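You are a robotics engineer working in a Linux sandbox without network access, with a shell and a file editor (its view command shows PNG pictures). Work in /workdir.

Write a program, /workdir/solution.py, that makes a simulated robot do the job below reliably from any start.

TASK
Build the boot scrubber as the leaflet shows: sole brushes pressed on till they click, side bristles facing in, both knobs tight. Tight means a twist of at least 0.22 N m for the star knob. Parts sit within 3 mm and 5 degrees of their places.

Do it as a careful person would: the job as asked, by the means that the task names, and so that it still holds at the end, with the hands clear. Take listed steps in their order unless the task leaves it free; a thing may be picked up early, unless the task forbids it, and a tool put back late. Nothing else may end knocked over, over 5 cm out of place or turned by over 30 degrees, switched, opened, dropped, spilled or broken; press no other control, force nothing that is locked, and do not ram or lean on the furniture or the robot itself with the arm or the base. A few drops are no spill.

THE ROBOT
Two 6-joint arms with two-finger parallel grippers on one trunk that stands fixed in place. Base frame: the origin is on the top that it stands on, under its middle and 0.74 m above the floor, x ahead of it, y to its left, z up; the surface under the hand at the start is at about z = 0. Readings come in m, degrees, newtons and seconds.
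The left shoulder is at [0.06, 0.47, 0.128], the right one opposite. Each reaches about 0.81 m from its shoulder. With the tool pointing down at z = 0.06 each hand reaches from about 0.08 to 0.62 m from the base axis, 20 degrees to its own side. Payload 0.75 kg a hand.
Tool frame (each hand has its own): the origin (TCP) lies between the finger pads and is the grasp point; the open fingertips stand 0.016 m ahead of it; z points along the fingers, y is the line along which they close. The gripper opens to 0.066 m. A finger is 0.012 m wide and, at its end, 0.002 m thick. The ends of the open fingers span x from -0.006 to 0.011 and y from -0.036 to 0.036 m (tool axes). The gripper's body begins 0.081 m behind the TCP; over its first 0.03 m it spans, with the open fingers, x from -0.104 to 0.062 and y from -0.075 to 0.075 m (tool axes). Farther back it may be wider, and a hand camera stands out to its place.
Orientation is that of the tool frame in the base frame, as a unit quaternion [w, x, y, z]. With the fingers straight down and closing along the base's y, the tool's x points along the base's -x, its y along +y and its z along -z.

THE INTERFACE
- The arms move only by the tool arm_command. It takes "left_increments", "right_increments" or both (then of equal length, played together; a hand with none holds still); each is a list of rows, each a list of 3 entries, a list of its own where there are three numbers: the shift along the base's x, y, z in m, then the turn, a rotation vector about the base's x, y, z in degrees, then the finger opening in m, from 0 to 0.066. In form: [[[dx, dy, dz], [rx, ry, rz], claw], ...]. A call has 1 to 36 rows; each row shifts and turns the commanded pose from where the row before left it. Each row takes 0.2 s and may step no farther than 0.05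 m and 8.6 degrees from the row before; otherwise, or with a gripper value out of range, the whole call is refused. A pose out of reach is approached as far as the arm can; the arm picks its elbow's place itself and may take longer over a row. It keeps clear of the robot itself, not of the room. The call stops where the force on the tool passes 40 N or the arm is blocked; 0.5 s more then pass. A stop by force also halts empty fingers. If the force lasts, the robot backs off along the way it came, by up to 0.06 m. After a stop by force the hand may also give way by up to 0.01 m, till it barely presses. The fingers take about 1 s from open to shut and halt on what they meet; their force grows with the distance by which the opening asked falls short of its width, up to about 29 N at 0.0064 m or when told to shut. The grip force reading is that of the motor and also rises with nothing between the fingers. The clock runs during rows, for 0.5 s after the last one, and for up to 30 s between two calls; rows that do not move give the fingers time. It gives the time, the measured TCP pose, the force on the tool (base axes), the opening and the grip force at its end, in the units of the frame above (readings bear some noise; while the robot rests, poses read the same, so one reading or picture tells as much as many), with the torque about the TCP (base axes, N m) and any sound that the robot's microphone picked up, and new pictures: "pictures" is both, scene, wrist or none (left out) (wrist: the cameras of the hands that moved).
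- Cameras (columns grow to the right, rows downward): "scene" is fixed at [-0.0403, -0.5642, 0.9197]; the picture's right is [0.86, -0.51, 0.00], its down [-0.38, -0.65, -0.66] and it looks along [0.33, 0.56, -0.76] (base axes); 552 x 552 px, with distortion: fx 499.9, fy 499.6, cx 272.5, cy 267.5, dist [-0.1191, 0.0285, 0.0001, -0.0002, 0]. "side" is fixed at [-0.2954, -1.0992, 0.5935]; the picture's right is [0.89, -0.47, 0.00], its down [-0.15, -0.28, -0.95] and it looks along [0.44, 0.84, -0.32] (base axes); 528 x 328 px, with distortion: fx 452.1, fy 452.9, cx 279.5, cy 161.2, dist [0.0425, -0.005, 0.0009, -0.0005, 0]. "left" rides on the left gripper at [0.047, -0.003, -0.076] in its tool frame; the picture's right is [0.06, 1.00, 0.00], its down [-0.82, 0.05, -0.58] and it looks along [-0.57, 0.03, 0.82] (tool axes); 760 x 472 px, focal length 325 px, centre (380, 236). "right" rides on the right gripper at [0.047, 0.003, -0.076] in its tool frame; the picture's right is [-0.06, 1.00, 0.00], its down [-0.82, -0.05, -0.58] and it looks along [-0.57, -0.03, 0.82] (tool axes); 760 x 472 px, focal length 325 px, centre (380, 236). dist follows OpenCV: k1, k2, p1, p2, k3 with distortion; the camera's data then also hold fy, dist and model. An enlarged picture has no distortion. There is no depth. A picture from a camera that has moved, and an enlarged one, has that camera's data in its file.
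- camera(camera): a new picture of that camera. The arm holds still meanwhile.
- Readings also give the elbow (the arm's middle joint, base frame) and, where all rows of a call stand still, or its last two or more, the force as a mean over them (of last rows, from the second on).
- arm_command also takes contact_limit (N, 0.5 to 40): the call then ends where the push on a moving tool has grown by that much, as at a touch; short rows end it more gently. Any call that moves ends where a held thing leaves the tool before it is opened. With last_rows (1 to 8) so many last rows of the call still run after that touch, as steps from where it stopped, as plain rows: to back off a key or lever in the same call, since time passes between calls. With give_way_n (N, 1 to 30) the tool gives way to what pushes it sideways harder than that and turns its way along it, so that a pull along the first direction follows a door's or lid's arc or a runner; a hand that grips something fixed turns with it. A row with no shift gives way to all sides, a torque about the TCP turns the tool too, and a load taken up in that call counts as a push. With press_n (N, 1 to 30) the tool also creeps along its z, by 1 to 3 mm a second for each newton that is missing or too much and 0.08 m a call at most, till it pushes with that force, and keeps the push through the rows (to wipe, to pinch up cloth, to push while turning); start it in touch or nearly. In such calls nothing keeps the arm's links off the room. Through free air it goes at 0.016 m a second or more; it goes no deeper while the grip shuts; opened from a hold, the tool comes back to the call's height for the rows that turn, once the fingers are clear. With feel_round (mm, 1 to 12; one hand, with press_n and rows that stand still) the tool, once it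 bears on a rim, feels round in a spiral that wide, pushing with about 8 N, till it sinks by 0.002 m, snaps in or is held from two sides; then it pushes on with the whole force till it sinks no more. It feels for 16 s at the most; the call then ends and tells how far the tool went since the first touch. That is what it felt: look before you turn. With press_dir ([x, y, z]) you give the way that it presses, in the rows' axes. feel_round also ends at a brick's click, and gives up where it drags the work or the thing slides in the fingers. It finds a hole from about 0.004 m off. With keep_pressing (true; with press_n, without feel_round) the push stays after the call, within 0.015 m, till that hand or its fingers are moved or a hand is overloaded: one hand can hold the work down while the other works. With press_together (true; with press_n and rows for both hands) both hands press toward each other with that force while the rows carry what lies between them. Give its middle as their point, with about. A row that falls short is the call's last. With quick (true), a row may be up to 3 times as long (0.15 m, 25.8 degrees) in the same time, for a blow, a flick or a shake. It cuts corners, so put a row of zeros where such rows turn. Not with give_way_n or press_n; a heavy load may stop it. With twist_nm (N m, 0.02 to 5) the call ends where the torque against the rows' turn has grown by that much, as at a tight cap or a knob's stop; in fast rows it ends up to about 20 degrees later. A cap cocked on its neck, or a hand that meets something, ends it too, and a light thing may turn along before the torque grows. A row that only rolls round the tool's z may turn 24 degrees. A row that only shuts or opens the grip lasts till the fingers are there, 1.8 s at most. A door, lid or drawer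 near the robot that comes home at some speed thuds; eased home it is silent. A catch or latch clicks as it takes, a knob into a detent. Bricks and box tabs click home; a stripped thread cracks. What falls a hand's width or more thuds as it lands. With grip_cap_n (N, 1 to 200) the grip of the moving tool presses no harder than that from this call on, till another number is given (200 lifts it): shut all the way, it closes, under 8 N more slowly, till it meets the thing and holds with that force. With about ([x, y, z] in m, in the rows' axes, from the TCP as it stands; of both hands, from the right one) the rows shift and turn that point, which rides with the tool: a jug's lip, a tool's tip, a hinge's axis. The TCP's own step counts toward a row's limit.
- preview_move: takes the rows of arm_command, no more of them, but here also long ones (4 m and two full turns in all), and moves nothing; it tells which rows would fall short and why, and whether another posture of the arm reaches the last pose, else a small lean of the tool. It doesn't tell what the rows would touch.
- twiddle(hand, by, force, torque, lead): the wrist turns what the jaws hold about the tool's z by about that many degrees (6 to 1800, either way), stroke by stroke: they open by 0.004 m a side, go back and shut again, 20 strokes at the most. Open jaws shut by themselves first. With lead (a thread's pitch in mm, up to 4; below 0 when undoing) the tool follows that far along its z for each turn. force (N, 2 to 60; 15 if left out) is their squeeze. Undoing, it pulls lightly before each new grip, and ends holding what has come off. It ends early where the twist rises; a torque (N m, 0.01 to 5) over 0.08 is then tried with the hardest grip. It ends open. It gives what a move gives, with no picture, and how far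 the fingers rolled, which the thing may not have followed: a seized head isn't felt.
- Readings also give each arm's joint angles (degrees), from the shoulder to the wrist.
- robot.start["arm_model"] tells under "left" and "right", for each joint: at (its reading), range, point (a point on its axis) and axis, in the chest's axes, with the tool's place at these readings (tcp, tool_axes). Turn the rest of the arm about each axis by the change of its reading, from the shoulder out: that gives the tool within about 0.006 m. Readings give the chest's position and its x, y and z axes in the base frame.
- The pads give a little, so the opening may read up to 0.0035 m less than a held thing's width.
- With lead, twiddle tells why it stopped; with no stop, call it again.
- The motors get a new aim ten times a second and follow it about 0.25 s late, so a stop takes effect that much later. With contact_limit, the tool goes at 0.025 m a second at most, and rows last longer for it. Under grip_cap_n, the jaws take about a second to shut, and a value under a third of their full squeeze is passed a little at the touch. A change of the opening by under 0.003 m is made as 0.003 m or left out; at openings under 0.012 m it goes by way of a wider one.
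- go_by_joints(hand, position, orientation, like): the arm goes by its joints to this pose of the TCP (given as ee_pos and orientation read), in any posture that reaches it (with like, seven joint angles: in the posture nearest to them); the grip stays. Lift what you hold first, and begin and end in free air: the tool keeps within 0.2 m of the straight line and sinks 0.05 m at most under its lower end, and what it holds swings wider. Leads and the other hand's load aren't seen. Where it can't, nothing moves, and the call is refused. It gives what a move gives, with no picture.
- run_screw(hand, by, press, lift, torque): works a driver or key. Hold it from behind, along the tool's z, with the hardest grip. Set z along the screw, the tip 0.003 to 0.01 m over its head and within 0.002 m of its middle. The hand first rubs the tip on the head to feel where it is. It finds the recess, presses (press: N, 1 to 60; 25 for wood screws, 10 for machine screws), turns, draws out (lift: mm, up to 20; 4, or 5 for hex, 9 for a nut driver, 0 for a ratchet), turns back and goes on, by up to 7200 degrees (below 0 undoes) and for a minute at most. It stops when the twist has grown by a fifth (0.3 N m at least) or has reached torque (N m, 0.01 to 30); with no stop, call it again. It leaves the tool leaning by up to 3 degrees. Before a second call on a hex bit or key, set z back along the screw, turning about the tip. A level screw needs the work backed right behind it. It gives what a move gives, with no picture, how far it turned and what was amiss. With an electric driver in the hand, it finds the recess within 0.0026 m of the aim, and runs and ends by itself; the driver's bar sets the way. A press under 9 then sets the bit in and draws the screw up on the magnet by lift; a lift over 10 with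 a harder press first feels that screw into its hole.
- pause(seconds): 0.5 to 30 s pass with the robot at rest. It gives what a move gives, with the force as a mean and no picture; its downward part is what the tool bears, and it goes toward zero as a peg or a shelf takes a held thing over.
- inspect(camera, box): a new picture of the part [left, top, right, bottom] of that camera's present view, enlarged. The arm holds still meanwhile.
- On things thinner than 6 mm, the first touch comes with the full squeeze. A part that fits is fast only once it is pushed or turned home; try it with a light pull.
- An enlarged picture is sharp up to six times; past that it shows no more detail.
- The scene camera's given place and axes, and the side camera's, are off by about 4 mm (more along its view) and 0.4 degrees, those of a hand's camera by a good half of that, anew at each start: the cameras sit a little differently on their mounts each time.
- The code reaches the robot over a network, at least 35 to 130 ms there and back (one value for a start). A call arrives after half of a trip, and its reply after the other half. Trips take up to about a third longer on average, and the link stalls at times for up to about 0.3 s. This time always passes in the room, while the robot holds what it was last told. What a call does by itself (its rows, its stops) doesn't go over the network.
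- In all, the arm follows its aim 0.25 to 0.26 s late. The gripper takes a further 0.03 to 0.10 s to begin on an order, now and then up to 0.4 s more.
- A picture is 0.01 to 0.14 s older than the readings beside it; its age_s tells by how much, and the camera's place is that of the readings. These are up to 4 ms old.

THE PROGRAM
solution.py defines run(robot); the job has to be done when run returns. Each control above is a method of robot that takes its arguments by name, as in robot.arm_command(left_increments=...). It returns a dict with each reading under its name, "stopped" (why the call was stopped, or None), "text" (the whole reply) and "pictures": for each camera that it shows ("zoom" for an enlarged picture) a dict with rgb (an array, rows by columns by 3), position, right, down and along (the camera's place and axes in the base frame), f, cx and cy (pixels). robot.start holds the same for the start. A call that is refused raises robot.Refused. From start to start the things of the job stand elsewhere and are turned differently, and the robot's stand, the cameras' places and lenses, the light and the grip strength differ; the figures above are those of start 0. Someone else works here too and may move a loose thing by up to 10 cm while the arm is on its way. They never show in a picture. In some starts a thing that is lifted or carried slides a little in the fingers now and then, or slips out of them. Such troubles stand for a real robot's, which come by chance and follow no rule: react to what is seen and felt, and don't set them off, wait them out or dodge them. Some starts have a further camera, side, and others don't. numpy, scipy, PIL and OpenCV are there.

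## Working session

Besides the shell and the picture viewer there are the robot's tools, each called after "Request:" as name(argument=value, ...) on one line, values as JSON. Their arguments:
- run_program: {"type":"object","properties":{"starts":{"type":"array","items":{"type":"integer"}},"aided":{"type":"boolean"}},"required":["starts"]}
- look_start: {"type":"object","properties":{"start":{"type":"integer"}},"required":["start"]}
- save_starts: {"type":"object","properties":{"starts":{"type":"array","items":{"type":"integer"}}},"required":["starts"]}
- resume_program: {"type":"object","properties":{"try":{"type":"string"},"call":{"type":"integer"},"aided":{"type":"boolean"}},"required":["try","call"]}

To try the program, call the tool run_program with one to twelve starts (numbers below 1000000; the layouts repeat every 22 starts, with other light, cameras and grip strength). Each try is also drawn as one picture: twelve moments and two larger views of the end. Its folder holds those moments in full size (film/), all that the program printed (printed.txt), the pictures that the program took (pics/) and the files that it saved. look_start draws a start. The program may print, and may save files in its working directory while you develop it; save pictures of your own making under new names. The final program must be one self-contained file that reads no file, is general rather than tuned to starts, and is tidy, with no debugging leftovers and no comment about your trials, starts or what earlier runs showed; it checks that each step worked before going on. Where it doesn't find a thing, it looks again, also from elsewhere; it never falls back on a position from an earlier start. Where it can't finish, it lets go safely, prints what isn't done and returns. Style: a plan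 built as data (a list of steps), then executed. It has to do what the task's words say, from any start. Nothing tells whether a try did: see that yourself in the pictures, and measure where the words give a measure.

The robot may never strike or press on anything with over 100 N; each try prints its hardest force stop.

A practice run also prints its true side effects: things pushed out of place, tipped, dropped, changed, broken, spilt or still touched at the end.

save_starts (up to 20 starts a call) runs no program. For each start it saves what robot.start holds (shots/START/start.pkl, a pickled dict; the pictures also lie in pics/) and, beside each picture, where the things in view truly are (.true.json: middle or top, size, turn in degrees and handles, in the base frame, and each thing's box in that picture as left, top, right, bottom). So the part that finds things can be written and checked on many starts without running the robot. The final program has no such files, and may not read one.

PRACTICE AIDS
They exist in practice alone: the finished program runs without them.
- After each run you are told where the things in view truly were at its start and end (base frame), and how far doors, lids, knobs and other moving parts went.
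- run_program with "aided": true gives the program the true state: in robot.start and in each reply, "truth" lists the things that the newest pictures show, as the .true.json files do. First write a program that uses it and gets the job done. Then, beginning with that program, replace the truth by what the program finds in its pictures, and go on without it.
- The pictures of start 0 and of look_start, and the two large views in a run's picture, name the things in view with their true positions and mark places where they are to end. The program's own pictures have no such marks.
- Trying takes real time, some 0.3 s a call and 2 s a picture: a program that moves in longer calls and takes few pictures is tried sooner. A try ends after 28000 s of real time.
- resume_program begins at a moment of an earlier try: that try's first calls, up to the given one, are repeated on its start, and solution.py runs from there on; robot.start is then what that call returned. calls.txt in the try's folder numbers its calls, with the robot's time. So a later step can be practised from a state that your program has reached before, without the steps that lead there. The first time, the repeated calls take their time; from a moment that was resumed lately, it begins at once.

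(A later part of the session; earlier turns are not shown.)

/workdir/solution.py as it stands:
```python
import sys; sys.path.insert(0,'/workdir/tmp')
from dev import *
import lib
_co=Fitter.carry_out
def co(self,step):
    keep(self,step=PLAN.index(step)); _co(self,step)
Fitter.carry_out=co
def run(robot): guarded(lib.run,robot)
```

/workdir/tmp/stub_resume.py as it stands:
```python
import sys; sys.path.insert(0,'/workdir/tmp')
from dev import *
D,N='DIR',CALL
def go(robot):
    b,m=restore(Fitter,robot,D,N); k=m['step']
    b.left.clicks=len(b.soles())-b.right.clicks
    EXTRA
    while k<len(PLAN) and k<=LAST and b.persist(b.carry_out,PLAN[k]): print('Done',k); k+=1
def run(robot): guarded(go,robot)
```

```bash
cd /workdir; cat src/e_arm.py src/c_parts.py
```

```text
# ---------------------------------------------------------------- one arm

WIDE, STILL, ROLL = 0.066, np.zeros(6), np.eye(6)[5]
EASY_LOW, EASY_HIGH = np.array([-120, -75, 27, -115, 18, -168]), np.array([120, 66, 165, 115, 121, 168])
USUAL_PLAY = np.array([0.1, 0.8, 0.35, 0.1, 0.2, 0.1])


class Setback(Exception):
    """A move or a check went wrong; the step may be tried afresh."""


def between(a, b, share):
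    return nudged(a, share * offset(b, a))


class Arm:
    """Moves one arm by its true pose: the readings are put right by the calibration, the joints' play is taken up."""

    def __init__(self, robot, side):
        self.robot, self.side = robot, side
        model = robot.start["arm_model"][side]
        self.linkage = Linkage(np.add(robot.start["chest position"], model["point"][1]))
        self.zeros, self.mount, self.clicks = np.zeros(6), np.eye(4), 0
        self.absorb(robot.start)
        self.claw, self.aim, self.lag, self.play = WIDE, self.q.copy(), np.zeros(6), USUAL_PLAY
        picture = robot.start["pictures"][side]
        self.lens, self.white = inv(self.reading) @ camera_pose(picture), table_colour(picture)
        self.optics = picture
        self.sightings, self.load, self.in_step = [], None, False

    def absorb(self, reply):
        def read(name):
            return reply[f"{self.side}_{name}"]
        w, x, y, z = read("orientation")
        self.reading = pose(read("ee_pos"), Rotation.from_quat([x, y, z, w]).as_matrix())
        self.q = np.delete(read("joint angles"), 2)
        exact = self.linkage.joints(self.reading, self.q)
        if exact is not None and np.abs(exact - self.q).max() < 0.5:
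            self.q = exact
        self.opening, self.twist = read("opening"), -self.reading[:3, 2] @ read("moment")
        heard = str(reply.get("heard"))
        self.clicks += heard.count("snap") - heard.count("pop")
        self.force = np.array(read("ft_force"))  #D
        return reply

    def truly(self, q, reading, zeros=None):
        """The true pose of something on the hand, from its pose as read."""
        return self.linkage.tool(q + (self.zeros if zeros is None else zeros)) @ inv(self.linkage.tool(q)) @ reading

    @property
    def tool(self):
        return self.truly(self.q, self.reading)

    @property
    def joints(self):
        return self.q + self.zeros

    def body(self, q=None, opening=None):
        upper, fore, tool = self.linkage.links(self.joints if q is None else q)
        return [(BASE, pose(self.linkage.shoulder)), (UPPER_LINK, upper), (FORE_LINK, fore),
                *hand(self.tool if q is None else tool, self.opening if opening is None else opening)]

    def reach(self, tool):
        """Joint angles for a pose, well inside the arm's range; None if there are none."""
        q = self.linkage.joints(tool)
        return q if q is not None and (q > EASY_LOW).all() and (q < EASY_HIGH).all() else None

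    def allows(self, tool, opening):
        """Whether the robot, which keeps the hand well away from its own base, would take the tool to a pose."""
        offside = (self.linkage.shoulder - tool[:3, 3]) * (1, 1, 0)
        if np.linalg.norm(offside) > 0.2:
            return True
        aim = pose(0.002 * unit(offside)) @ self.linkage.tool(self.reach(tool) - self.zeros + self.lag)
        row = offset(aim, self.linkage.tool(self.aim))
        reply = self.robot.preview_move(**{f"{self.side}_increments": [[row[:3].tolist(), np.degrees(row[3:]).tolist(), opening]]})
        note("preview", tool, opening, reply["text"][-110:])  #D
        return "no clear posture" not in reply["text"]

    @staticmethod
    def strain(q):
        """How near a posture is to the ends of the arm's range: 0 for not at all."""
        return float((ramp(np.minimum(q - EASY_LOW, EASY_HIGH - q), 25, 0) ** 2).sum())

    def line(self, target, pace):
        """Joint angles along the straight way to a pose, a row for each pace, slowing down at the end."""
        q, origin, way = self.joints, self.tool, []
        distance, angle = apart(target, origin)
        count = int(max(distance / pace, angle / min(6.0, pace * 400))) + 1
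        for k in range(1, count + 1):
            q = self.linkage.joints(between(origin, target, np.sin(np.pi / 2 * k / count)), q)
            if q is None or (q < JOINT_LOW).any() or (q > JOINT_HIGH).any():
                raise Setback("a pose is out of reach")
            way.append(q)
        return way

    def sweep(self, start, end):
        """Joint angles evenly from one posture to another, slowing down at the end."""
        length = max(np.abs(end - start).max() / 7, apart(self.linkage.tool(start), self.linkage.tool(end))[0] / 0.04)
        return [start + (end - start) * np.sin(np.pi / 2 * share) for share in np.linspace(0, 1, int(1.4 * length) + 3)[1:]]

    def command(self, rows, **options):
        for start in range(0, len(rows), 36):
            part = [[row[:3].tolist(), np.degrees(row[3:]).tolist(), self.claw] for row in rows[start:start + 36]]
            reply = self.absorb(self.robot.arm_command(**{f"{self.side}_increments": part}, **options))
            if "out of reach" in reply["text"]:
                reply["stopped"] = reply["stopped"] or "a pose is out of reach"
            if reply["stopped"] or "press_n" in options:
                self.aim, self.in_step = self.q + self.lag, False
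            if reply["stopped"]:
                break
        return reply

    def get_in_step(self):
        """Sets the robot's commanded pose outright, in free air: after a stop or a press it is only roughly known."""
        if not self.in_step:
            aim = self.q + self.lag
            tool = self.linkage.tool(aim)
            try:
                self.absorb(self.robot.go_by_joints(hand=self.side, position=tool[:3, 3].tolist(), like=np.insert(aim, 2, 0).tolist(),
                                                    orientation=np.roll(Rotation.from_matrix(tool[:3, :3]).as_quat(), 1).tolist()))
                note("in step", aim - self.q)  #D
                self.aim, self.in_step = aim, True
            except self.robot.Refused:
                note("REFUSED in step")  #D
                pass

    def aim_at(self, aim):
        """The rows that take the joints' aim to a new one."""
        row = offset(self.linkage.tool(aim), self.linkage.tool(self.aim))
        count = int(max(np.linalg.norm(row[:3]) / 0.049, np.degrees(np.linalg.norm(row[3:])) / 8.5)) + 1
        self.aim = aim
        return [row / count] * count

    def follow(self, way, free=True, **options):
        """Runs through true joint angles, one row each. Each joint is led by its lag, and by its play the way it turns.

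        After a free move, one that touches nothing, the lag is learnt anew.
        """
        origin, last, rows, sense = self.q, self.q, [], np.zeros(6)
        for q in way:
            step = q - self.zeros - last
            step[np.abs(step) < np.where(step * sense > 0, 0, 0.06 + self.play / 5)] = 0
            last, sense = last + step, np.where(step == 0, sense, np.sign(step))
            slack = np.clip(self.aim - last - self.lag, -self.play, self.play)
            rows += self.aim_at(last + self.lag + np.where(sense == 0, slack, sense * self.play))
        reply = self.command(rows + [STILL] * 2, **options)
        if free and self.in_step:
            lead = self.aim - self.q
            lag = np.where(sense != 0, lead - sense * self.play, np.clip(self.lag, lead - self.play, lead + self.play))
            self.lag = self.lag + (lag - self.lag) * (0.9 if np.abs(last - origin).max() > 10 else 0.4)
        return reply

    def measure_play(self):
        """Rocks all joints to and fro a little."""
        middle, leads = self.joints, []
        for side in (1, -1, 1):
            self.run(self.sweep(self.joints, middle + side * np.array([1.5, 1.5, -1.5, 2, 2, 2])))
            leads.append(self.aim - self.q)
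        self.play = 0.3 * USUAL_PLAY + 0.3 * np.abs((leads[0] + leads[2]) / 2 - leads[1])
        self.lag = (leads[1] + leads[2]) / 2
        note("play", self.side, self.play, leads[0] - leads[2])  #D

    def run(self, way, **options):
        reply = self.follow(way, **options)
        if reply["stopped"]:
            raise Setback(f"the {self.side} arm was stopped: {reply['stopped']}")

    def go(self, target, pace=0.02, **options):
        self.run(self.line(target, pace), **options)

    def close_in(self, target, way, distances, **options):
        """Comes to a pose along a direction in stages, each of which makes up for the last one's miss."""
        for distance in distances:
            self.go(pose(-distance * MM * way) @ target, 0.005, **options)

    def relax(self):
        """Stops pressing on what the tool touches."""
        self.follow([self.joints], free=False)

    def press(self, force, rows=(STILL,) * 10, **options):
        """Pushes straight down with this force."""
        return self.command(list(rows), press_n=force, press_dir=[0, 0, -1], **options)

    @property
    def wound(self):
        """The wrist's roll in degrees, rising the way that a screw is tightened."""
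        return self.q[5] * self.linkage.mirror

    def roll(self, degrees, **options):
        """Turns the wrist alone, the way that a screw is tightened."""
        count = int(abs(degrees) / 8) + 1
        row = np.r_[0, 0, 0, self.linkage.tool(self.aim)[:3, 2] * np.radians(degrees / count)]
        self.aim = self.aim + ROLL * degrees * self.linkage.mirror
        return self.command([row] * count + [STILL] * 2, **options)

    def centre_on(self, q):
        """Aims all joints but the roll at a posture with no lead for their play, which a rolling wrist shakes out."""
        self.command(self.aim_at(np.where(ROLL, self.aim, q - self.zeros + self.lag)))

    def fingers(self, opening, **options):
        self.claw = float(np.clip(opening, 0, WIDE))
        return self.command([STILL] * 3, **options)


def calibrate(arms, landmark):
    """Solves for the arms' joint zeros and camera seats from their sightings of a landmark; gives its pose."""
    landmark = shift(*landmark[:2, 3]) @ turn(Z, heading(landmark[:3, 0]))
    doubts = np.r_[spread((30, 30, 0.5), (0.1, 0.1, 5)), np.tile(np.r_[1.2, 0.6, 0.6, 3, 3, 3, spread(2.5, 0.25)], len(arms))]

    def misses(x):
        values, out = x * doubts, [x]
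        place = nudged(landmark, values[:6])
        for arm, own in zip(arms, values[6:].reshape(-1, 12)):
            mount = nudged(np.eye(4), own[6:])
            out += [weight @ offset(arm.truly(q, camera, own[:6]) @ mount @ seen, place)
                    for q, camera, seen, weight in arm.sightings]
        return np.concatenate(out)

    values = least_squares(misses, np.zeros(len(doubts)), loss="soft_l1", f_scale=2.0, xtol=1e-4).x * doubts
    for arm, own in zip(arms, values[6:].reshape(-1, 12)):
        arm.zeros, arm.mount = own[:6], nudged(np.eye(4), own[6:])
    return nudged(landmark, values[:6])


# ---------------------------------------------------------------- the kit, in mm

PLATE_TOP, PIN_TOP, POST_TOP, PEDESTAL_TOP, STUD_TOP = 8.0, 20.0, 42.5, 60.0, 122.2
ROW_Y, PIN_GAP, STUD_X, SLOT_Y = 18.0, 50.0, 100.0, -88.0
SOLE_TOP, SIDE_HALF, KNOB_TOP, BAR_TOP, BOARD_TOP = 45.0, 25.0, 29.0, 60.0, 8.0
DOWN = turn(Y, 180)


def at(x=0.0, y=0.0, z=0.0):
    return shift(x * MM, y * MM, z * MM)


def frame_shape():
    solids = [block((-129.7, 129.7), (-104.8, 104.8), (2.5, PLATE_TOP), GREEN)]
    for s in (-1, 1):
        solids += [block((s * 89.7, s * 111.4), (ROW_Y - 29.7, ROW_Y + 29.7), (PLATE_TOP, PEDESTAL_TOP), GREEN),
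                   block((s * 111.4, s * 116.3), (ROW_Y - 29.7, ROW_Y + 29.7), (PLATE_TOP, 76.5), GREEN),
                   block((s * 80.3, s * 97.7), (SLOT_Y - 8.8, SLOT_Y - 3.15), (PLATE_TOP, POST_TOP), GREEN),
                   block((s * 80.3, s * 97.7), (SLOT_Y + 3.15, SLOT_Y + 8.8), (PLATE_TOP, POST_TOP), GREEN),
                   block((s * 91.2, s * 97.7), (SLOT_Y - 3.15, SLOT_Y + 3.15), (PLATE_TOP, POST_TOP), GREEN),
                   rod(s * STUD_X, ROW_Y, 4, (PEDESTAL_TOP, STUD_TOP - 1.5), STEEL),
                   rod(s * STUD_X, ROW_Y, 4, (STUD_TOP - 1.5, STUD_TOP), STEEL, taper=0.7)]
        solids += [rod(x, ROW_Y + s * PIN_GAP, 3.6, (PIN_TOP - 2, PIN_TOP), STEEL, taper=0.7, ragged=0.4)
                   for x in (-PIN_GAP, 0, PIN_GAP)]
    return Shape(solids)


def sole_shape(paint):
    """The back lies on z = 0, the bristles point up, y runs along it."""
    return Shape([block((-17, 17), (-75, 75), (0, 18), WOOD),
                  block((-13.5, 13.5), (-71.5, 71.5), (18, SOLE_TOP), paint, top=((-14.7, 14.7), (-72, 72)), ragged=0.8)])


def side_shape():
    """The hole runs along z, the bristles point along x."""
    return Shape([block((-11, 11), (-75, 75), (-SIDE_HALF, SIDE_HALF), WOOD),
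                  block((11, 42), (-72.3, 72.3), (-21.7, 21.7), BLUE, ragged=0.8),
                  rod(0, 0, 4.5, (-SIDE_HALF - 0.3, SIDE_HALF + 0.3), HOLE)])


def knob_shape():
    """The hub stands on z = 0, a lobe points along x."""
    lobe = np.array([(12.8, -7.4), (19.7, -2.1), (19.7, 2.1), (12.8, 7.4)])
    lobes = [lobe @ turn(Z, 60 * k)[:2, :2].T for k in range(6)]
    star = [Solid(outline, outline, (17, KNOB_TOP - 0.5), PLASTIC) for outline in [[lobe[0] for lobe in lobes], *lobes]]
    return Shape([rod(0, 0, 10.5, (0, 17), PLASTIC), *star, rod(0, 0, 4.2, (-0.4, 0), HOLE)], 1.5)


def bar_solids(z):
    return [block((-90, 90), (-2.4, 2.4), (z, z + BAR_TOP - 0.3), GLOSS),
            block((-90, 90), (-2.4, 2.4), (z + BAR_TOP - 0.3, z + BAR_TOP), SHINE)]


def grip(centre, closing, approach, depth):
    """The tool's pose with its pads on either side of a point, its fingertips that far past the point."""
    y, z = np.array(closing, float), np.array(approach, float)
    return pose(np.array(centre) * MM, np.c_[np.cross(y, z), y, z]) @ at(z=depth - 16)


def grips_across(centre, closing, approach, width, depth, offsets, pitches, cost=0.0):
    """Grips along a long thing, both ways round; each is (tool pose, width, cost)."""
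    along = np.cross(closing, approach)
    return [(grip(centre + along * aside, np.multiply(closing, flip), turn(closing, pitch)[:3, :3] @ approach, depth),
             width * MM, cost + abs(aside) / 20 + abs(pitch) / 15)
            for aside in offsets for pitch in pitches for flip in (1, -1)]


def leaning_grips(centre, closing, approach, width):
    """Grips across a long thing with the hand leaning to one side, the fingertips level with the centre on average."""
    slants = [(turn(np.cross(closing, approach), lean)[:3, :3], 3 + abs(lean) / 10) for lean in (-20, 20, -30, 30)]
    return [g for slant, cost in slants
            for g in grips_across(centre, slant @ closing, slant @ approach, width + 3, 0, (0, -15, 15), (0, -15, 15), cost)]


def knob_grips(azimuths, pitches, height, depth, width, cost):
    """Grips with the fingers closing level, in these directions, and the hand slanting to either side."""
    return [(grip((0, 0, height), way, turn(way, s * pitch)[:3, :3] @ -Z, depth), width * MM, cost)
            for azimuth in azimuths for way in [turn(Z, azimuth)[:3, 0]] for pitch in pitches for s in ((-1, 1) if pitch else (1,))]


class Kind:
    """What a sort of thing looks like, how it can lie, and how it can be held.

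    rests: the ways it lies by itself, each with the turn about the upright after which it looks the same.
    twins: the turns that leave it as it is.
    fitting: the grips that suit fitting it; turning: other grips; leaning: grips that get it away from a wall.
    stages: the ways to set it down that lead on to fitting it, the best first.
    """

    def __init__(self, name, shape, paint, key, rests, twins=(), fitting=(), turning=(), stages=(), leaning=(), halo=0.025, back_off=50):
        self.name, self.shape, self.paint, self.halo = name, shape, paint, halo
        self.key, self.back_off = np.array(key) * MM, at(z=-back_off)
        self.rests = [(self.lying(rotation), period) for rotation, period in rests]
        self.twins, self.fitting, self.grips = [np.eye(4), *twins], list(fitting), [*fitting, *turning]
        self.stages, self.leaning = [[self.lying(rotation) for rotation in stage] for stage in stages], list(leaning)

    def doubt(self, place, height=4.0):
        """How far it may be from a pose at rest, in mm and degrees, along the axes that it has in that rest."""
        if not self.fitting:
            return (8, 8, 1), (0.5, 0.5, 6)
        bristles_up = self.key[2] > 0.03 and place[2, 2] > 0.9
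        return (6, 6, height), (height / 4, 0.1, 6) if bristles_up else (height, height, 6)

    def settled(self, place):
        """The pose that it tips into when let go at this one."""
        up = max((rest[2, :3] @ twin[:3, :3] for rest, _ in self.rests for twin in self.twins), key=lambda up: up @ place[2, :3])
        corners = carry(place, self.shape.corners)
        pivot, axis = corners[corners[:, 2].argmin()], np.cross(place[:3, :3] @ up, Z)
        return pose(pivot) @ turn(unit(axis), np.degrees(np.arcsin(np.linalg.norm(axis)))) @ pose(-pivot) @ place

    def lying(self, rotation):
        """The pose in which it rests on z = 0 with its key point over the origin."""
        x, y, _ = carry(rotation, self.key)
        return shift(-x, -y, -carry(rotation, self.shape.corners)[:, 2].min()) @ rotation


def sole_kind(name, paint):
    offsets, pitches = (0, -12, 12, -24, 24, -36, 36), (0, -12, 12, -24, 24)
    turning = [g for s in (-1, 1) for g in grips_across((s * 9, 0, 22.5), Z, -s * X, 45, 7, offsets[:5], pitches)]
    return Kind(name, sole_shape(paint), paint, (0, 0, 32), [(np.eye(4), 180), (turn(Y, 92), 360)], [turn(Z, 180)],
                grips_across((0, 0, SOLE_TOP - 11), X, -Z, 32, 11, offsets, pitches), turning,
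                [[np.eye(4)], [turn(Y, 32), turn(Y, -32)]],
                leaning_grips((0, 0, 22), X, -Z, 34) + [g for s in (-1, 1) for g in leaning_grips((0, 0, 22.5), Z, s * X, 45)])


FRAME = Kind("frame", frame_shape(), GREEN, (0, 0, 0), [(np.eye(4), 360)], halo=None)
YELLOW_SOLE, BLACK_SOLE = sole_kind("yellow sole brush", YELLOW), sole_kind("black sole brush", BLACK)
SIDE_BRUSH = Kind(
    "side brush", side_shape(), BLUE, (27, 0, 0), [(np.eye(4), 360), (turn(Y, -90), 180)], [turn(X, 180)],
    [g for s in (-1, 1) for g in grips_across((16, 0, s * 13), X, -s * Z, 54, 11, (0, -15, 15), (0, -12, 12, -24, 24, -34, 34))],
    grips_across((31, 0, 0), Z, -X, 45, 11, (0, -15, 15), (0, -12, 12, -24, 24)),
    [[np.eye(4), turn(X, 180)], [turn(Y, -28), turn(Y, -28) @ turn(X, 180)]],
    leaning_grips((14, 0, 0), Z, -X, 50) + [g for s in (-1, 1) for g in leaning_grips((16, 0, s * 5), X, -s * Z, 54)])
VALLEYS, LOBES, SLANTS = np.arange(30, 360, 60), np.arange(0, 360, 60), (25, 35, 45, 55)
KNOB = Kind(
    "star knob", knob_shape(), PLASTIC, (0, 0, 20), [(np.eye(4), 60), (turn(X, 180), 60), (turn(X, 66), 360)],
    [turn(Z, lobe) for lobe in LOBES[1:]], knob_grips(VALLEYS, (0,), 23, 9, 36, 0),
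    [*knob_grips(VALLEYS, SLANTS, 23, 7, 36, 0.5), *knob_grips(LOBES, SLANTS, 23, 7, 40, 1),
     *knob_grips([*VALLEYS, *LOBES], (125, 135), 1.5, 5, 21, 1)],
    [[np.eye(4)], [turn(X, 80) @ turn(Z, 30 * k) for k in range(12)]],
    knob_grips([*(VALLEYS + 10), *(VALLEYS - 10), *(LOBES + 10), *(LOBES - 10)], SLANTS, 23, 5, 38, 2), back_off=36)
BAR = Kind("mud bar", Shape(bar_solids(0)), SHINE, (0, 0, 30), [(turn(X, 90), 180)], [turn(Z, 180)],
           grips_across((0, 0, BAR_TOP - 14), Y, -Z, 5, 14, (0, -15, 15), (0, -12, 12, -24, 24, -34, 34)))
HOLDER = Kind("bar holder", Shape([block((-70, 70), (s * 2.8, s * 18), (0, 22), WOOD) for s in (-1, 1)]), WOOD, (0, 10, 22),
              [(np.eye(4), 360)])
HELD_BAR = Kind("mud bar in its holder", Shape(HOLDER.shape.solids + bar_solids(8)),
                WOOD, (0, 10, 22), [(np.eye(4), 360)])
BOARD = Kind("board", Shape([block((-85, 85), (-120, 120), (0, BOARD_TOP), WOOD)]), WOOD, (0, 0, 0), [(np.eye(4), 180)], halo=0.2)
```

```bash
cd /workdir; cat src/f_bench.py
```

```text
# ---------------------------------------------------------------- what stands where

CALIBRATION_VIEWS = {
    "left": [(0, 78, 0.30), (80, 80, 0.27), (140, 82, 0.27), (-10, 50, 0.30), (-90, 75, 0.28), (-150, 80, 0.27), (-40, 85, 0.25)],
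    "right": [(0, 60, 0.30), (-40, 55, 0.30), (30, 55, 0.30), (-10, 35, 0.33), (60, 60, 0.30), (10, 42, 0.28)]}
TOUR = [("left", (0.24, 0.42)), ("left", (0.48, 0.42)), ("left", (0.42, 0.10)), ("right", (0.20, -0.16)), ("right", (0.40, -0.14))]
HUBS = {"left": shift(0.32, 0.36, 0.28) @ DOWN, "right": shift(0.28, -0.50, 0.32) @ DOWN}
PARKED = {"left": HUBS["left"], "right": shift(0.10, -0.90, 0.27) @ turn(Z, -85) @ DOWN}


class Thing:
    def __init__(self, kind):
        self.kind, self.place, self.seat, self.views, self.tries = kind, None, None, [], 0

    @property
    def fitted(self):
        return self.seat is not None

    @property
    def middle(self):
        return carry(self.place, self.kind.shape.middle)


def first(options):
    return next((option for option in options if option is not None), None)


def zoom_box(picture, camera, points):
    """The part of a camera's picture that holds these points."""
    matrix = np.array([[picture["f"], 0, picture["cx"]], [0, picture["f"], picture["cy"]], [0, 0, 1]], float)
    local = carry(inv(camera), points)
    local[:, :2] = np.clip(local[:, :2] / np.maximum(local[:, 2:], 0.01), -1.2, 1.2)
    local[:, 2] = 1
    pixels = cv2.projectPoints(local, np.zeros(3), np.zeros(3), matrix, np.array(picture.get("dist", [0] * 5), float))[0][:, 0]
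    size = np.array(picture["rgb"].shape[1::-1])
    half = np.minimum(size * max(1 / 6, (np.ptp(pixels, axis=0) / size).max()), size) / 2
    middle = np.clip((pixels.min(0) + pixels.max(0)) / 2, half, size - half)
    return [int(v) for v in (*(middle - half), *(middle + half))]


def around(point, radius):
    return point + radius * np.vstack([np.eye(3), -np.eye(3)])


class Bench:
    """Keeps track of the things on the table by looking, and moves the arms clear of them."""

    def __init__(self, robot):
        self.robot = robot
        self.arms = {side: Arm(robot, side) for side in ("left", "right")}
        self.left, self.right = self.arms.values()
        self.scene = robot.start["pictures"]["scene"]
        self.scene_camera, self.scene_white = camera_pose(self.scene), table_colour(self.scene)
        self.last_overview, self.chance, self.setbacks = [], np.random.default_rng(0), 0
        self.room = [(shape, np.eye(4)) for shape in (TABLE, WALL_AND_POLE, NEXT_WORKPLACE)]
        self.frame, self.board, self.holder = Thing(FRAME), Thing(BOARD), Thing(HOLDER)
        self.parts = [Thing(kind) for kind in (YELLOW_SOLE, SIDE_BRUSH, SIDE_BRUSH, BLACK_SOLE, BLACK_SOLE, KNOB, KNOB, BAR)]

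    def standing(self, but=()):
        return [thing for thing in (self.frame, self.board, self.holder, *self.parts) if thing.place is not None and thing not in but]

    def soles(self):
        return [part for part in self.parts if part.fitted and part.kind in (YELLOW_SOLE, BLACK_SOLE)]

    def shapes(self, but=()):
        return [(thing.kind.shape, thing.place) for thing in self.standing(but)]

    # ---- pictures

    def masked(self, view, margin):
        return view.without(self.left.body() + self.right.body() + self.room[2:], margin)

    def scene_view(self, points):
        box = zoom_box(self.scene, camera_pose(self.scene), points)
        picture = self.robot.inspect(camera="scene", box=box)["pictures"]["zoom"]
        camera = self.scene_camera @ inv(camera_pose(self.scene)) @ camera_pose(picture)
        return self.masked(View(picture, camera, self.scene_white, (0.3, 0.03)), 5)

    def overview(self):
        """The work area in two halves, from the scene camera."""
        xs, (low, high) = WORK_AREA
        self.last_overview = [self.scene_view(np.array([(x, y, 0.03) for x in xs for y in ys])) for ys in ((0.15, high), (low, 0.22))]
        return self.last_overview

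    def hand_view(self, arm, points=None):
        camera = arm.tool @ arm.lens @ arm.mount
        if points is None:
            picture = self.robot.camera(camera=arm.side)["pictures"][arm.side]
        else:
            picture = self.robot.inspect(camera=arm.side, box=zoom_box(arm.optics, camera, points))["pictures"]["zoom"]
        margin = int((4 if arm.sightings else 14) * picture["f"] / arm.optics["f"])
        return self.masked(View(picture, camera, arm.white, (0.5, 0.12)), margin)

    def viewpoint(self, arm, target, azimuth, elevation, distance, spin=0):
        """Joint angles from which the hand's camera sees the target above the fingertips; None if there are none."""
        sight = (turn(Z, azimuth) @ turn(Y, elevation))[:3, 0]
        tool = turn(sight, spin) @ turn(Z, azimuth) @ turn(Y, elevation + 16 - 90) @ DOWN
        tool[:3, 3] = target - distance * sight - tool[:3, :3] @ arm.lens[:3, 3]
        return arm.reach(tool)

    def try_travel(self, arm, q):
        """Takes the open hand to a posture if it is safe there and on the way."""
        arm.get_in_step()
        way = self.route(arm, q, WIDE, 12) if q is not None and self.clearance(arm, q, WIDE) > 0.02 else None
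        if way:
            arm.claw = WIDE
            arm.run(way)
        return bool(way)

    def look(self, arm, target, distance, azimuths, elevation=62):
        """Views of a point from the hand's camera, as nearly in these directions as the arm can."""
        views, azimuths = [], list(azimuths)
        self.make_room(arm)
        while azimuths:
            options = [(q, azimuth, 2 * abs(aside) + 5 * abs(higher) + 1000 * farther + 40 * arm.strain(q))
                       for azimuth in azimuths for aside in (0, -25, 25, -55, 55) for higher in (0, 12, -12, 24)
                       for farther in (0, 0.06) for spin in range(0, 360, 45) if elevation + higher <= 90
                       for q in [self.viewpoint(arm, target, azimuth + aside, elevation + higher, distance + farther, spin)]
                       if q is not None]
            options.sort(key=lambda option: option[2] + np.abs(option[0] - arm.joints).max() / 2)
            reached = first(azimuth for q, azimuth, _ in options[:150] if self.try_travel(arm, q))
            if reached is None:
                break
            azimuths.remove(reached)
            views.append(self.hand_view(arm))
        return views

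    def tour(self):
        views = []
        for side, (x, y) in TOUR:
            arm, point = self.arms[side], np.array([x, y, 0.02])
            views += self.look(arm, point, 0.3, [heading(point - arm.linkage.shoulder)], 72)
        self.park(self.right)
        return views

    # ---- finding things

    def hunt(self, kind, views, area, but=(), tries=3):
        """The likeliest pose of a thing of this kind within the area, other than those known; None if there is none."""
        known = [thing for thing in self.standing(but)
                 if kind.paint in (thing.kind.paint, WOOD) or {kind.paint, thing.kind.paint} == {BLACK, PLASTIC}]
        fresh = [view.without([(thing.kind.shape, thing.place) for thing in known], 2) for view in views]
        step = max(kind.shape.radius / 10, 0.005)
        spots, level = grid(*area, step), kind.rests[0][0] @ pose(kind.key) @ at(z=4)
        signs = [pick(v.paints[kind.paint] * (1 - v.blind), v.project(spots + level[:3, 3]), cv2.BORDER_CONSTANT) for v in fresh]
        spots = spots[np.max(signs, axis=0) > 0.6]
        if not len(spots):
            return None
        others, found = self.shapes(but), []
        for rest, period in kind.rests:
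            poses = [turn(Z, yaw) @ at(z=4 if kind.fitting else 0) @ rest for yaw in range(0, period, 12)]
            scores = cover(kind.shape, poses, spots, fresh, kind.halo)
            for _ in range(tries):
                k, i = np.unravel_index(scores.argmax(), scores.shape)
                if scores[k, i] <= 0:
                    break
                guess = sharpen(kind.shape, pose(spots[i]) @ poses[k], fresh, step, kind.halo)
                reaches = (25, 10, 5, 2.5) if kind is BOARD else (10, 5, 2.5, 1.2)
                fit = Fit(kind.shape, guess, views, kind.doubt(guess), others, reaches, guess @ inv(rest))
                share, seen = agreement(kind.shape, fit.place, fresh, kind.paint, others)
                hole, hole_seen = agreement(kind.shape, fit.place, fresh, HOLE, others)
                afloat = max(0, abs(carry(fit.place, kind.shape.corners)[:, 2].min() / MM - 4) - 7)
                afloat += max(0, np.degrees(np.arccos(min(1, fit.place[2, :3] @ rest[2, :3]))) - 7)
                area = cover(kind.shape, [fit.place], np.zeros((1, 3)), fresh)[0, 0] / kind.shape.radius ** 2 / max(seen, 1)
                note("  cand", kind.name, period, fit.place, fit.quality, share, seen, area, hole, hole_seen, afloat)  #D
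                if fit.quality > 0.35 and share > 0.65 and seen > 0.4:
                    merit = 2.5 * fit.quality + share + min(seen, 1) + area / 2 + (hole - 0.5) * min(hole_seen, 1) / 2 - afloat / 15
                    found.append((merit, fit.place))
                alike = np.abs((np.arange(len(poses)) - k) * 12 % period - period / 2) > period / 2 - 40
                scores[np.ix_(alike, np.linalg.norm(spots - spots[i], axis=1) < 0.04)] = 0
        return max(found, key=lambda f: f[0])[1] if found else None

    def seek(self, thing, views, area=WORK_AREA):
        """Looks for a thing in these views and notes where it is."""
        place = None
        if thing.kind is BAR and not thing.fitted:
            both = self.hunt(HELD_BAR, views, area, (thing, self.holder), 6)
            if both is not None:
                self.holder.place, place = both, both @ at(z=8)
        thing.place = self.hunt(thing.kind, views, area, (thing,)) if place is None and thing.kind is not BAR else place
        note("seek", thing.kind.name, thing.place)  #D
        return thing.place is not None

    def take_stock(self, views):
        """Forgets the loose parts that aren't where they were, and looks for all that are missing."""
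        for thing in self.parts:
            if thing.place is not None and not thing.fitted:
                shown = self.holder if thing.kind is BAR and self.holder.place is not None else thing
                share, seen = agreement(shown.kind.shape, shown.place, views, shown.kind.paint, self.shapes((thing, shown)))
                if seen > 0.3 and share < 0.6:
                    thing.place = None
        for thing in (*self.parts[:-1], self.board, self.parts[-1]):
            if thing.place is None:
                self.seek(thing, views, (WORK_AREA[0], (self.frame.place[1, 3] + 0.1, WORK_AREA[1][1])) if thing is self.board else WORK_AREA)

    def find_leaflet(self):
        """Finds the leaflet by its coloured print, to keep clear of it and not to take its pictures for things."""
        del self.room[3:]
        spots, slope = grid(*LEAFLET_AREA, 0.002), turn(Y, -60)
        view = self.scene_view(np.vstack([carry(slope, LEAFLET.corners) + spot for spot in spots[[0, -1]]]))
        scores = cover(LEAFLET_PRINT, [slope], spots, [view])[0]
        self.room.append((LEAFLET, pose(spots[scores.argmax()]) @ slope))
        note("leaflet", self.room[-1][1], scores.max() * 1e6)  #D

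    def sight_frame(self, arm):
        """Takes the frame in the hand's camera as one more sighting for the calibration."""
        view, guess = self.hand_view(arm), self.frame.place
        view.slack = (0.01, 0.001)
        for step in (0.012,) if arm.sightings else (0.03, 0.012):
            guess = sharpen(FRAME.shape, guess, [view], step)
        fit = Fit(FRAME.shape, guess, [view], (20, 5), reaches=(20, 10, 5, 2.5))
        note("sight", arm.side, fit.quality, offset(fit.place, self.frame.place) * 1000)  #D
        if fit.quality > 0.5:
            weight = np.linalg.cholesky(np.linalg.inv(fit.covariance + np.diag(spread(0.4, 0.15) ** 2))).T
            arm.sightings.append((arm.q, arm.reading @ arm.lens, inv(view.camera) @ fit.place, weight))
            self.frame.place = calibrate(list(self.arms.values()), self.frame.place)

    def get_bearings(self):
        """Finds the frame, calibrates both arms and the scene camera on it, and finds the parts."""
        self.park(self.right)
        self.find_leaflet()
        if not self.seek(self.frame, self.overview()) and not self.seek(self.frame, self.tour()):
            raise Setback("the frame wasn't found")
        found = self.frame.place
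        for arm in self.arms.values():
            arm.sightings = []
        for arm in (self.right, self.left):
            middle = self.frame.place[:3, 3]
            for azimuth, elevation, distance in CALIBRATION_VIEWS[arm.side]:
                if self.try_travel(arm, self.viewpoint(arm, middle, heading(middle - arm.linkage.shoulder) + azimuth, elevation, distance)):
                    self.sight_frame(arm)
            if len(arm.sightings) < 3:
                raise Setback(f"the {arm.side} hand's camera didn't show the frame")
            arm.measure_play()
            self.park(arm)
        view = self.scene_view(carry(self.frame.place, FRAME.shape.corners))
        still = Fit(FRAME.shape, found, [view], FRAME.doubt(found))
        note("still", still.quality, e6(still.place, found))  #D
        if still.quality < 0.3 or apart(still.place, found)[0] > 0.008:
            raise Setback("the frame has moved")
        view.slack = (0.01, 0.001)
        seen = Fit(FRAME.shape, sharpen(FRAME.shape, self.frame.place, [view], 0.012), [view], (10, 0.6))
        fit = Fit(FRAME.shape, self.frame.place, [view.seen_from(self.frame.place @ inv(seen.place) @ view.camera, (6, 0.4))],
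                  (0.01, 0.001), reaches=(2.5, 1.2))
        note("scene", seen.quality, fit.quality, offset(fit.cameras[0], view.camera) * 1000)  #D
        if fit.quality > 0.4:
            self.scene_camera = fit.cameras[0] @ inv(view.camera) @ self.scene_camera
        self.find_leaflet()
        self.take_stock(self.tour() + self.overview())

    # ---- moving about

    def clearance(self, arm, q, opening, but=(), load=None):
        """The least gap between the arm in this posture, with its load, and all else."""
        body = arm.body(q, opening)
        if load is not None:
            body.append((load[0].kind.shape, body[3][1] @ load[1]))
            but = (*but, load[0])
        links, rest = (np.vstack([carry(place, shape.probes) for shape, place in part]) for part in (body[1:3], body[3:]))
        other = self.right if arm is self.left else self.left
        points = np.vstack([links, rest])
        return min([shape.gap(place, points) for shape, place in self.room + self.shapes(but) + other.body()] +
                   [BASE_BERTH.gap(body[0][1], rest), UPPER_LINK.gap(body[1][1], rest)])

    def route(self, arm, q, opening, effort):
        """A way to a posture that keeps clear of everything, found within so many tries; None if none is."""
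        start, hub = arm.joints, arm.reach(HUBS[arm.side])

        def gap(posture):
            return self.clearance(arm, posture, max(opening, arm.opening), load=arm.load)

        ends = [(arm.linkage.tool(posture), gap(posture) - MM) for posture in (start, q)]

        def safe(posture):
            tool = arm.linkage.tool(posture)
            return gap(posture) > min(0.015, *(least + 0.1 * apart(tool, end)[0] for end, least in ends))

        @functools.cache
        def clear(i, j):
            way = [stops[i], *arm.sweep(stops[i], stops[j])]
            postures = [posture for a, b in itertools.pairwise(way) for posture in ((a + b) / 2, b)]
            return all(safe(posture) for posture in self.chance.permutation(postures))

        def drawn_back(tool):
            inward = unit((arm.linkage.shoulder - tool[:3, 3]) * (1, 1, 0))
            return [arm.reach(pose(up * Z + back * inward) @ tool) for up in (0.03, 0.07, 0.12) for back in (0, 0.06, 0.14)]

        stops = [start, q]
        if clear(0, 1):
            return arm.sweep(start, q)
        blends = self.chance.dirichlet((0.6, 0.6, 0.6), effort) @ [start, q, hub] + self.chance.normal(0, 10, (effort, 6))
        spare = [hub, *drawn_back(ends[0][0]), *drawn_back(ends[1][0]), *np.clip(blends, EASY_LOW, EASY_HIGH)]
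        stops += [posture for posture in spare if posture is not None and safe(posture)]
        lengths = np.abs(np.array(stops)[:, None] - stops) @ (1, 1, 1, 0.5, 0.5, 0.2) + 20
        for _ in range(effort):
            path, after = [0], dijkstra(lengths, indices=1, return_predecessors=True)[1]
            while path[-1] not in (1, -9999):
                path.append(after[path[-1]])
            if path[-1] != 1:
                break
            blocked = first(leg for leg in itertools.pairwise(path) if not clear(*leg))
            if blocked is None:
                note("route", len(path), _)  #D
                return [posture for i, j in itertools.pairwise(path) for posture in arm.sweep(stops[i], stops[j])]
            lengths[blocked] = lengths[blocked[::-1]] = np.inf
        return None

    def travel(self, arm, q, opening=None):
        arm.get_in_step()
        opening = arm.claw if opening is None else opening
        way = None if q is None else self.route(arm, q, opening, 20) or self.route(arm, q, opening, 120)
        if way is None:
            note("noway", arm.side, arm.joints, q); keep(self, q=q)  #D
            raise Setback("there is no clear way")
        arm.claw = opening
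        arm.run(way)

    def park(self, arm):
        if apart(arm.tool, PARKED[arm.side])[0] > 0.03:
            self.travel(arm, arm.reach(PARKED[arm.side]))

    def make_room(self, arm):
        self.park(self.right if arm is self.left else self.left)
```

```bash
cd /workdir; cat tmp/show.sh tmp/brief.sh tmp/sm.sh tmp/mk.sh; echo; tmp/brief.sh 038_start46 "SETBACK|KEPT" | cut -c1-200 | head -60
```

```text
#!/bin/bash
# show.sh dir lo hi [exclude] [width]
awk -F: -v a=$2 -v b=$3 '$1+0>=a && $1+0<=b' /workdir/runs/$1/dbg.txt | grep -vE "cand|${4:-zzzz}" | sed 's/stopped in row [0-9]* (\(left\|right\) hand): //g; s/; the commanded pose is now the measured one//g' | cut -c1-${5:-170}
#!/bin/bash
# brief.sh dir pattern
grep -E "$2" /workdir/runs/$1/dbg.txt | grep -v cand | sed 's/stopped in row [0-9]* (\(left\|right\) hand): //g; s/; the commanded pose is now the measured one//g' | cut -c1-${3:-150}
#!/bin/bash
# one-line-per-event summary of runs
for d in /workdir/runs/$1_*; do echo "== $(basename $d) $(tail -1 $d/dbg.txt)"; grep -E "SETBACK|trouble|Trace|Error|noway|REFUSED" $d/dbg.txt | sed 's/stopped in row [0-9]* (\(left\|right\) hand): //g; s/; the commanded pose.*//g' | cut -c1-110 | head -${2:-8}; done
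#!/bin/bash
# mk.sh dir call last [extra]
python - "$@" <<'P'
import sys
d,n,last=sys.argv[1:4]; e=sys.argv[4] if len(sys.argv)>4 else 'pass'
open('/workdir/solution.py','w').write(open('/workdir/tmp/stub_resume.py').read().replace('DIR',d).replace('CALL',n).replace('LAST',last).replace('EXTRA',e))
P

55:137 KEPT 0 step
69:179 KEPT 0 seat step
92:225 KEPT 1 step
127:301 SETBACK the left arm was stopped: the held thing left the tool
131:308 KEPT 1 step
194:381 KEPT 1 seat step
228:452 KEPT 2 step
242:476 KEPT 2 seat step
294:586 KEPT 3 step
308:609 KEPT 3 seat step
332:662 KEPT 4 step
363:744 SETBACK the side brush has moved
366:752 KEPT 4 step
402:841 KEPT 4 seat step
428:900 KEPT 5 step
443:927 KEPT 5 seat step
466:991 KEPT 6 step
480:1013 KEPT 6 seat step
507:1062 KEPT arm
563:1361 KEPT 7 step
577:1386 KEPT 7 seat step
597:1433 SETBACK the star knob isn't in its place
597:1433 KEPT 7 step
605:1452 SETBACK there is no way to get hold of the star knob
609:1472 KEPT 7 step
617:1488 SETBACK there is no way to get hold of the star knob
621:1509 KEPT 7 step
635:1553 SETBACK the fingers didn't get round the star knob
639:1567 KEPT 7 step
647:1583 SETBACK there is no way to get hold of the star knob
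651:1602 KEPT 7 step
719:1791 KEPT q
719:1791 SETBACK there is no clear way
723:1812 KEPT 7 step
737:1844 KEPT 7 seat step
762:1897 KEPT arm
```

```bash
cd /workdir; cat tmp/r1.txt; ls runs/038_start46 | head -30; ls runs/038_start58 | head
```

```text
038_start65 56 mud bar 7 hand None -> <435.7 107.6 9.2|y-1.3 t1.7>
038_start65 119 black sole brush 2 hand <282.9 396.8 22.3|y-3.0 t92.4> -> <283.5 355.6 5.5|y-179.9 t0.2>
038_start65 268 mud bar 7 scene None -> <436.3 107.6 9.4|y-1.3 t1.6>
038_start65 283 mud bar 7 scene None -> <435.8 107.4 9.2|y-1.3 t1.8>
038_start65 324 mud bar 7 scene None -> <436.0 106.9 10.1|y178.7 t1.6>
038_start65 331 mud bar 2 hand None -> <437.5 107.2 13.0|y178.5 t0.3>
038_start65 346 mud bar 7 scene None -> <436.0 107.3 9.9|y178.7 t1.6>
038_start65 361 mud bar 7 scene None -> <435.8 107.5 9.3|y178.7 t1.7>
038_start65 383 mud bar 7 scene None -> <435.9 107.0 10.1|y178.7 t1.6>
038_start65 398 mud bar 7 scene None -> <435.7 107.4 9.2|y-1.3 t1.7>
038_start65 done 40
calls.txt
dbg.txt
film
film.png
k055.pkl
k069.pkl
k092.pkl
k131.pkl
k194.pkl
k228.pkl
k242.pkl
k294.pkl
k308.pkl
k332.pkl
k366.pkl
k402.pkl
k428.pkl
k443.pkl
k466.pkl
k480.pkl
k507.pkl
k563.pkl
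k577.pkl
k597.pkl
k609.pkl
k621.pkl
k639.pkl
k651.pkl
k719.pkl
k723.pkl
dbg.txt
k056.pkl
k070.pkl
k078.pkl
k112.pkl
k120.pkl
k134.pkl
k157.pkl
k192.pkl
k253.pkl
```

```bash
cd /workdir; tmp/show.sh 038_start46 577 740 "in step|route|preview|sight" 190
```

```text
577:1386 lifted 0.034 [0.30 -0.50 -2.20]
577:1386 KEPT 7 seat step
578:1386 frame 0.849 [-0.07 -0.03 0.00 -0.01 0.01 0.00]
581:1392 measure (0.534 0.827) [-1.34 1.44 -0.53 0.19 -0.28 0.09] (0.838 0) [2.71 -0.20 -5.36 0.37 2.56 -1.07]
584:1397 over [-0.10 -0.48 12.9 0.28 -0.09 -0.21]
585:1399 lower 6 [0.98 -0.18 8.84 -0.52 -0.33 0.01] [3.40 -7.00 3.10] 0.034
586:1405 started 190 [0.39 0.84 11.4 -8.33 3.38 170.1] [0.10 -1.70 -1.70] 0.0197
588:1409    ! arm_command None heard: thud (heard stops so far)
588:1409 let go <334.0 8.5 120.4|y-130.2 t6.0> [1.60 -2.80 0.40] 3
597:1433 measure (0 0.944 0.833) [-0.35 -0.22 0.02 -0.10 -0.02 -0.01] (0.0307 0.0172 0.0657) [-0.18 -0.81 3.61 0.35 -0.44 6.78]
597:1433 SEAT star knob 0.0414 [-0.43 1.94 13.8 5.87 -2.62 -2.87]
597:1433 SETBACK the star knob isn't in its place
597:1433 KEPT 7 step
598:1433 frame 0.873 [0.08 0.04 -0.01 0.02 0.00 0.01]
600:1433 seek star knob <438.1 -103.5 11.3|y-65.8 t50.0>
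605:1452 seek star knob <436.1 -105.1 16.4|y-82.5 t87.4>
605:1452 ground 0 [-0.92 -0.88 -0.39 -0.35] <436.1 -105.4 16.9|y-82.9 t87.7>
605:1452 plan star knob 0
605:1452 stage 1 18132
605:1452 plan star knob 23
605:1452 plan star knob 23
605:1452 stage 6 55870
605:1452 plan star knob 23
605:1452 plan star knob 23
605:1452 stage 6 56156
605:1452 plan star knob 23
605:1452 plan star knob 23
605:1452 stage 1 18894
605:1452 plan star knob 53
605:1452 plan star knob 53
605:1452 SETBACK there is no way to get hold of the star knob
609:1472 KEPT 7 step
610:1472 frame 0.854 [-0.08 0.15 0.00 -0.02 0.00 -0.00]
617:1488 seek star knob <436.7 -105.3 14.8|y-96.3 t82.3>
617:1488 ground 0 [-1.01 -0.68 0.53 0.87] <436.8 -105.3 14.9|y-96.2 t82.4>
617:1488 plan star knob 0
617:1488 stage 1 18236
617:1488 plan star knob 28
617:1488 plan star knob 28
617:1488 stage 7 56255
617:1488 plan star knob 28
617:1488 plan star knob 28
617:1488 stage 7 56551
617:1488 plan star knob 28
617:1488 plan star knob 28
617:1488 stage 7 18653
617:1488 plan star knob 28
617:1488 plan star knob 28
617:1488 stage 1 18695
617:1488 plan star knob 64
617:1488 plan star knob 64
617:1488 SETBACK there is no way to get hold of the star knob
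621:1509 KEPT 7 step
622:1509 frame 0.845 [-0.02 -0.14 -0.00 0.00 0.00 0.01]
629:1527 seek star knob <435.4 -105.5 9.9|y-100.0 t69.5>
629:1527 ground 0 [-1.51 -0.67 -0.09 0.27] <435.3 -105.4 10.4|y-100.2 t69.5>
629:1527 plan star knob 0
629:1527 stage 1 18212
629:1527 plan star knob 27
629:1527 plan star knob 27 7.2 right <0.0 7.4 28.2|y0.0 t125.0> <125.0 10.0 0.4|y-60.0 t0.0> 0.062 0.051
632:1547 pre <433.9 -107.2 10.4|y-98.0 t69.9> (0.333 0.378 0.522) [-1.40 -1.81 0.03 -0.45 -0.15 2.82]
635:1553 at grip [1.90 -2.39 -6.03 4.02 -6.07 11.0] [2.30 1.70 0.80]
635:1553 SETBACK the fingers didn't get round the star knob
639:1567 KEPT 7 step
640:1567 frame 0.866 [-0.11 -0.02 0.00 -0.02 -0.00 -0.02]
647:1583 seek star knob <438.6 -106.7 16.5|y-108.8 t88.5>
647:1583 ground 0 [-1.25 -1.07 -0.95 -0.78] <438.2 -106.6 17.5|y-114.3 t88.7>
647:1583 plan star knob 0
647:1583 stage 1 18232
647:1583 plan star knob 21
647:1583 plan star knob 21
647:1583 stage 6 56268
647:1583 plan star knob 21
647:1583 plan star knob 21
647:1583 stage 6 56565
647:1583 plan star knob 21
647:1583 plan star knob 21
647:1583 stage 1 19105
647:1583 plan star knob 47
647:1583 plan star knob 47
647:1583 SETBACK there is no way to get hold of the star knob
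651:1602 KEPT 7 step
652:1602 frame 0.859 [0.01 -0.18 0.00 -0.01 0.00 -0.00]
659:1622 seek star knob None
675:1671 seek star knob <442.4 -98.9 3.0|y-64.8 t51.4>
680:1689 seek star knob <436.3 -106.0 15.8|y-86.5 t89.2>
680:1689 ground 0 [-2.06 -2.05 -1.89 -1.88] <436.2 -106.1 17.6|y-88.5 t89.3>
680:1689 plan star knob 0
680:1689 stage 1 18030
680:1689 plan star knob 24
680:1689 plan star knob 24
680:1689 stage 7 55826
680:1689 plan star knob 24 4.2 right <0.0 9.0 -4.8|y0.0 t55.0> <347.9 -145.2 14.9|y150.0 t80.0> 0.043 0.032
683:1703 pre <434.5 -105.8 17.4|y-96.1 t89.7> (0.747 0.716 0.761) [-1.70 0.30 -0.17 -0.42 -0.05 -0.02]
686:1709 at grip [-2.27 0.12 -1.66 6.54 -5.60 -9.07] [-2.80 -3.00 0.80]
687:1710 shut 0.0199 0.021 [-2.40 -1.80 1.00] [-0.21 1.37 2.84 0.54 -0.59 0.29]
688:1713 lifted 0.0199 [-0.40 0.00 -2.20]
693:1729 set 2 [0.07 -0.74 1.72 -0.02 -0.14 -0.25] [-0.40 0.90 0.20]
694:1730 set -2 [0.37 -0.81 -0.51 -0.30 -0.21 -0.25] [-1.70 -0.40 4.10]
695:1732 set -5 [1.22 -0.37 -0.20 -0.15 -0.46 -0.13] [-1.60 0.20 6.90]
697:1734 let go <349.2 -145.5 14.6|y150.3 t79.4> [-0.10 0.50 0.70] 0
703:1750 seek star knob <351.1 -145.7 17.3|y124.5 t86.8>
703:1750 ground 0 [-0.05 0.36 0.59 1.01] <351.4 -146.0 16.8|y124.3 t87.1>
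703:1750 plan star knob 0
703:1750 stage 1 17876
703:1750 plan star knob 33
703:1750 plan star knob 33 7 right <0.0 7.4 28.2|y180.0 t125.0> <290.0 100.0 53.4|y180.0 t0.0> 0.062 0.047
705:1759 pre <348.7 -147.2 16.6|y136.3 t88.3> (0.763 0.732 0.693) [-2.75 -1.15 -0.26 1.38 0.52 0.44]
708:1765 at grip [-2.12 -1.08 -2.79 7.05 4.87 -10.2] [1.00 0.00 0.90]
709:1766 shut 0.0384 0.04 [0.10 -1.40 4.70] [-0.17 1.15 2.76 0.48 -0.36 0.29]
710:1769 lifted 0.0384 [-1.20 0.40 -1.50]
714:1783 set 2 [0.98 0.50 3.03 0.08 -0.01 0.12] [0.60 0.90 1.80]
715:1784 set -2 [0.17 -0.15 -1.34 0.25 0.01 -0.17] [0.70 0.80 1.30]
716:1786 set -5 [0.07 0.40 -1.62 -0.16 -0.76 0.15] [-0.80 1.70 4.90]
718:1789 let go <290.6 100.6 51.8|y-179.6 t0.9> [1.20 1.90 0.80] 0
719:1791 noway right [87.6 53.5 47.0 -56.6 82.4 -84.0] [-84.7 16.0 60.4 -0.00 103.5 0.33]
719:1791 KEPT q
719:1791 SETBACK there is no clear way
723:1812 KEPT 7 step
724:1812 frame 0.86 [-0.04 0.02 0.01 -0.02 0.01 0.01]
730:1825 perched 0.489 <287.8 102.5 54.3|y-172.7 t2.7>
730:1825 ground 0.053 [53.7 53.7 53.7 53.7] <287.7 102.5 53.6|y-172.6 t2.7>
730:1825 plan star knob 6 0.6 left <0.0 0.0 30.0|y-90.0 t180.0> <331.5 8.2 110.1|y179.4 t0.0> 0.058 0.047
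732:1834 pre <287.8 102.3 53.4|y-172.3 t2.8> (0.51 0.351 0.594) [0.10 -0.20 -0.25 0.03 -0.12 0.36]
735:1840 at grip [0.02 0.44 0.03 -4.41 -2.70 -1.41] [-0.80 0.20 1.40]
736:1841 shut 0.0346 0.036 [-0.90 0.50 4.20] [0.14 0.91 -1.90 0.19 0.08 0.08]
737:1844 lifted 0.0346 [0.40 -0.50 -2.40]
737:1844 KEPT 7 seat step
738:1844 frame 0.848 [-0.08 -0.23 0.01 -0.02 0.01 -0.01]
```

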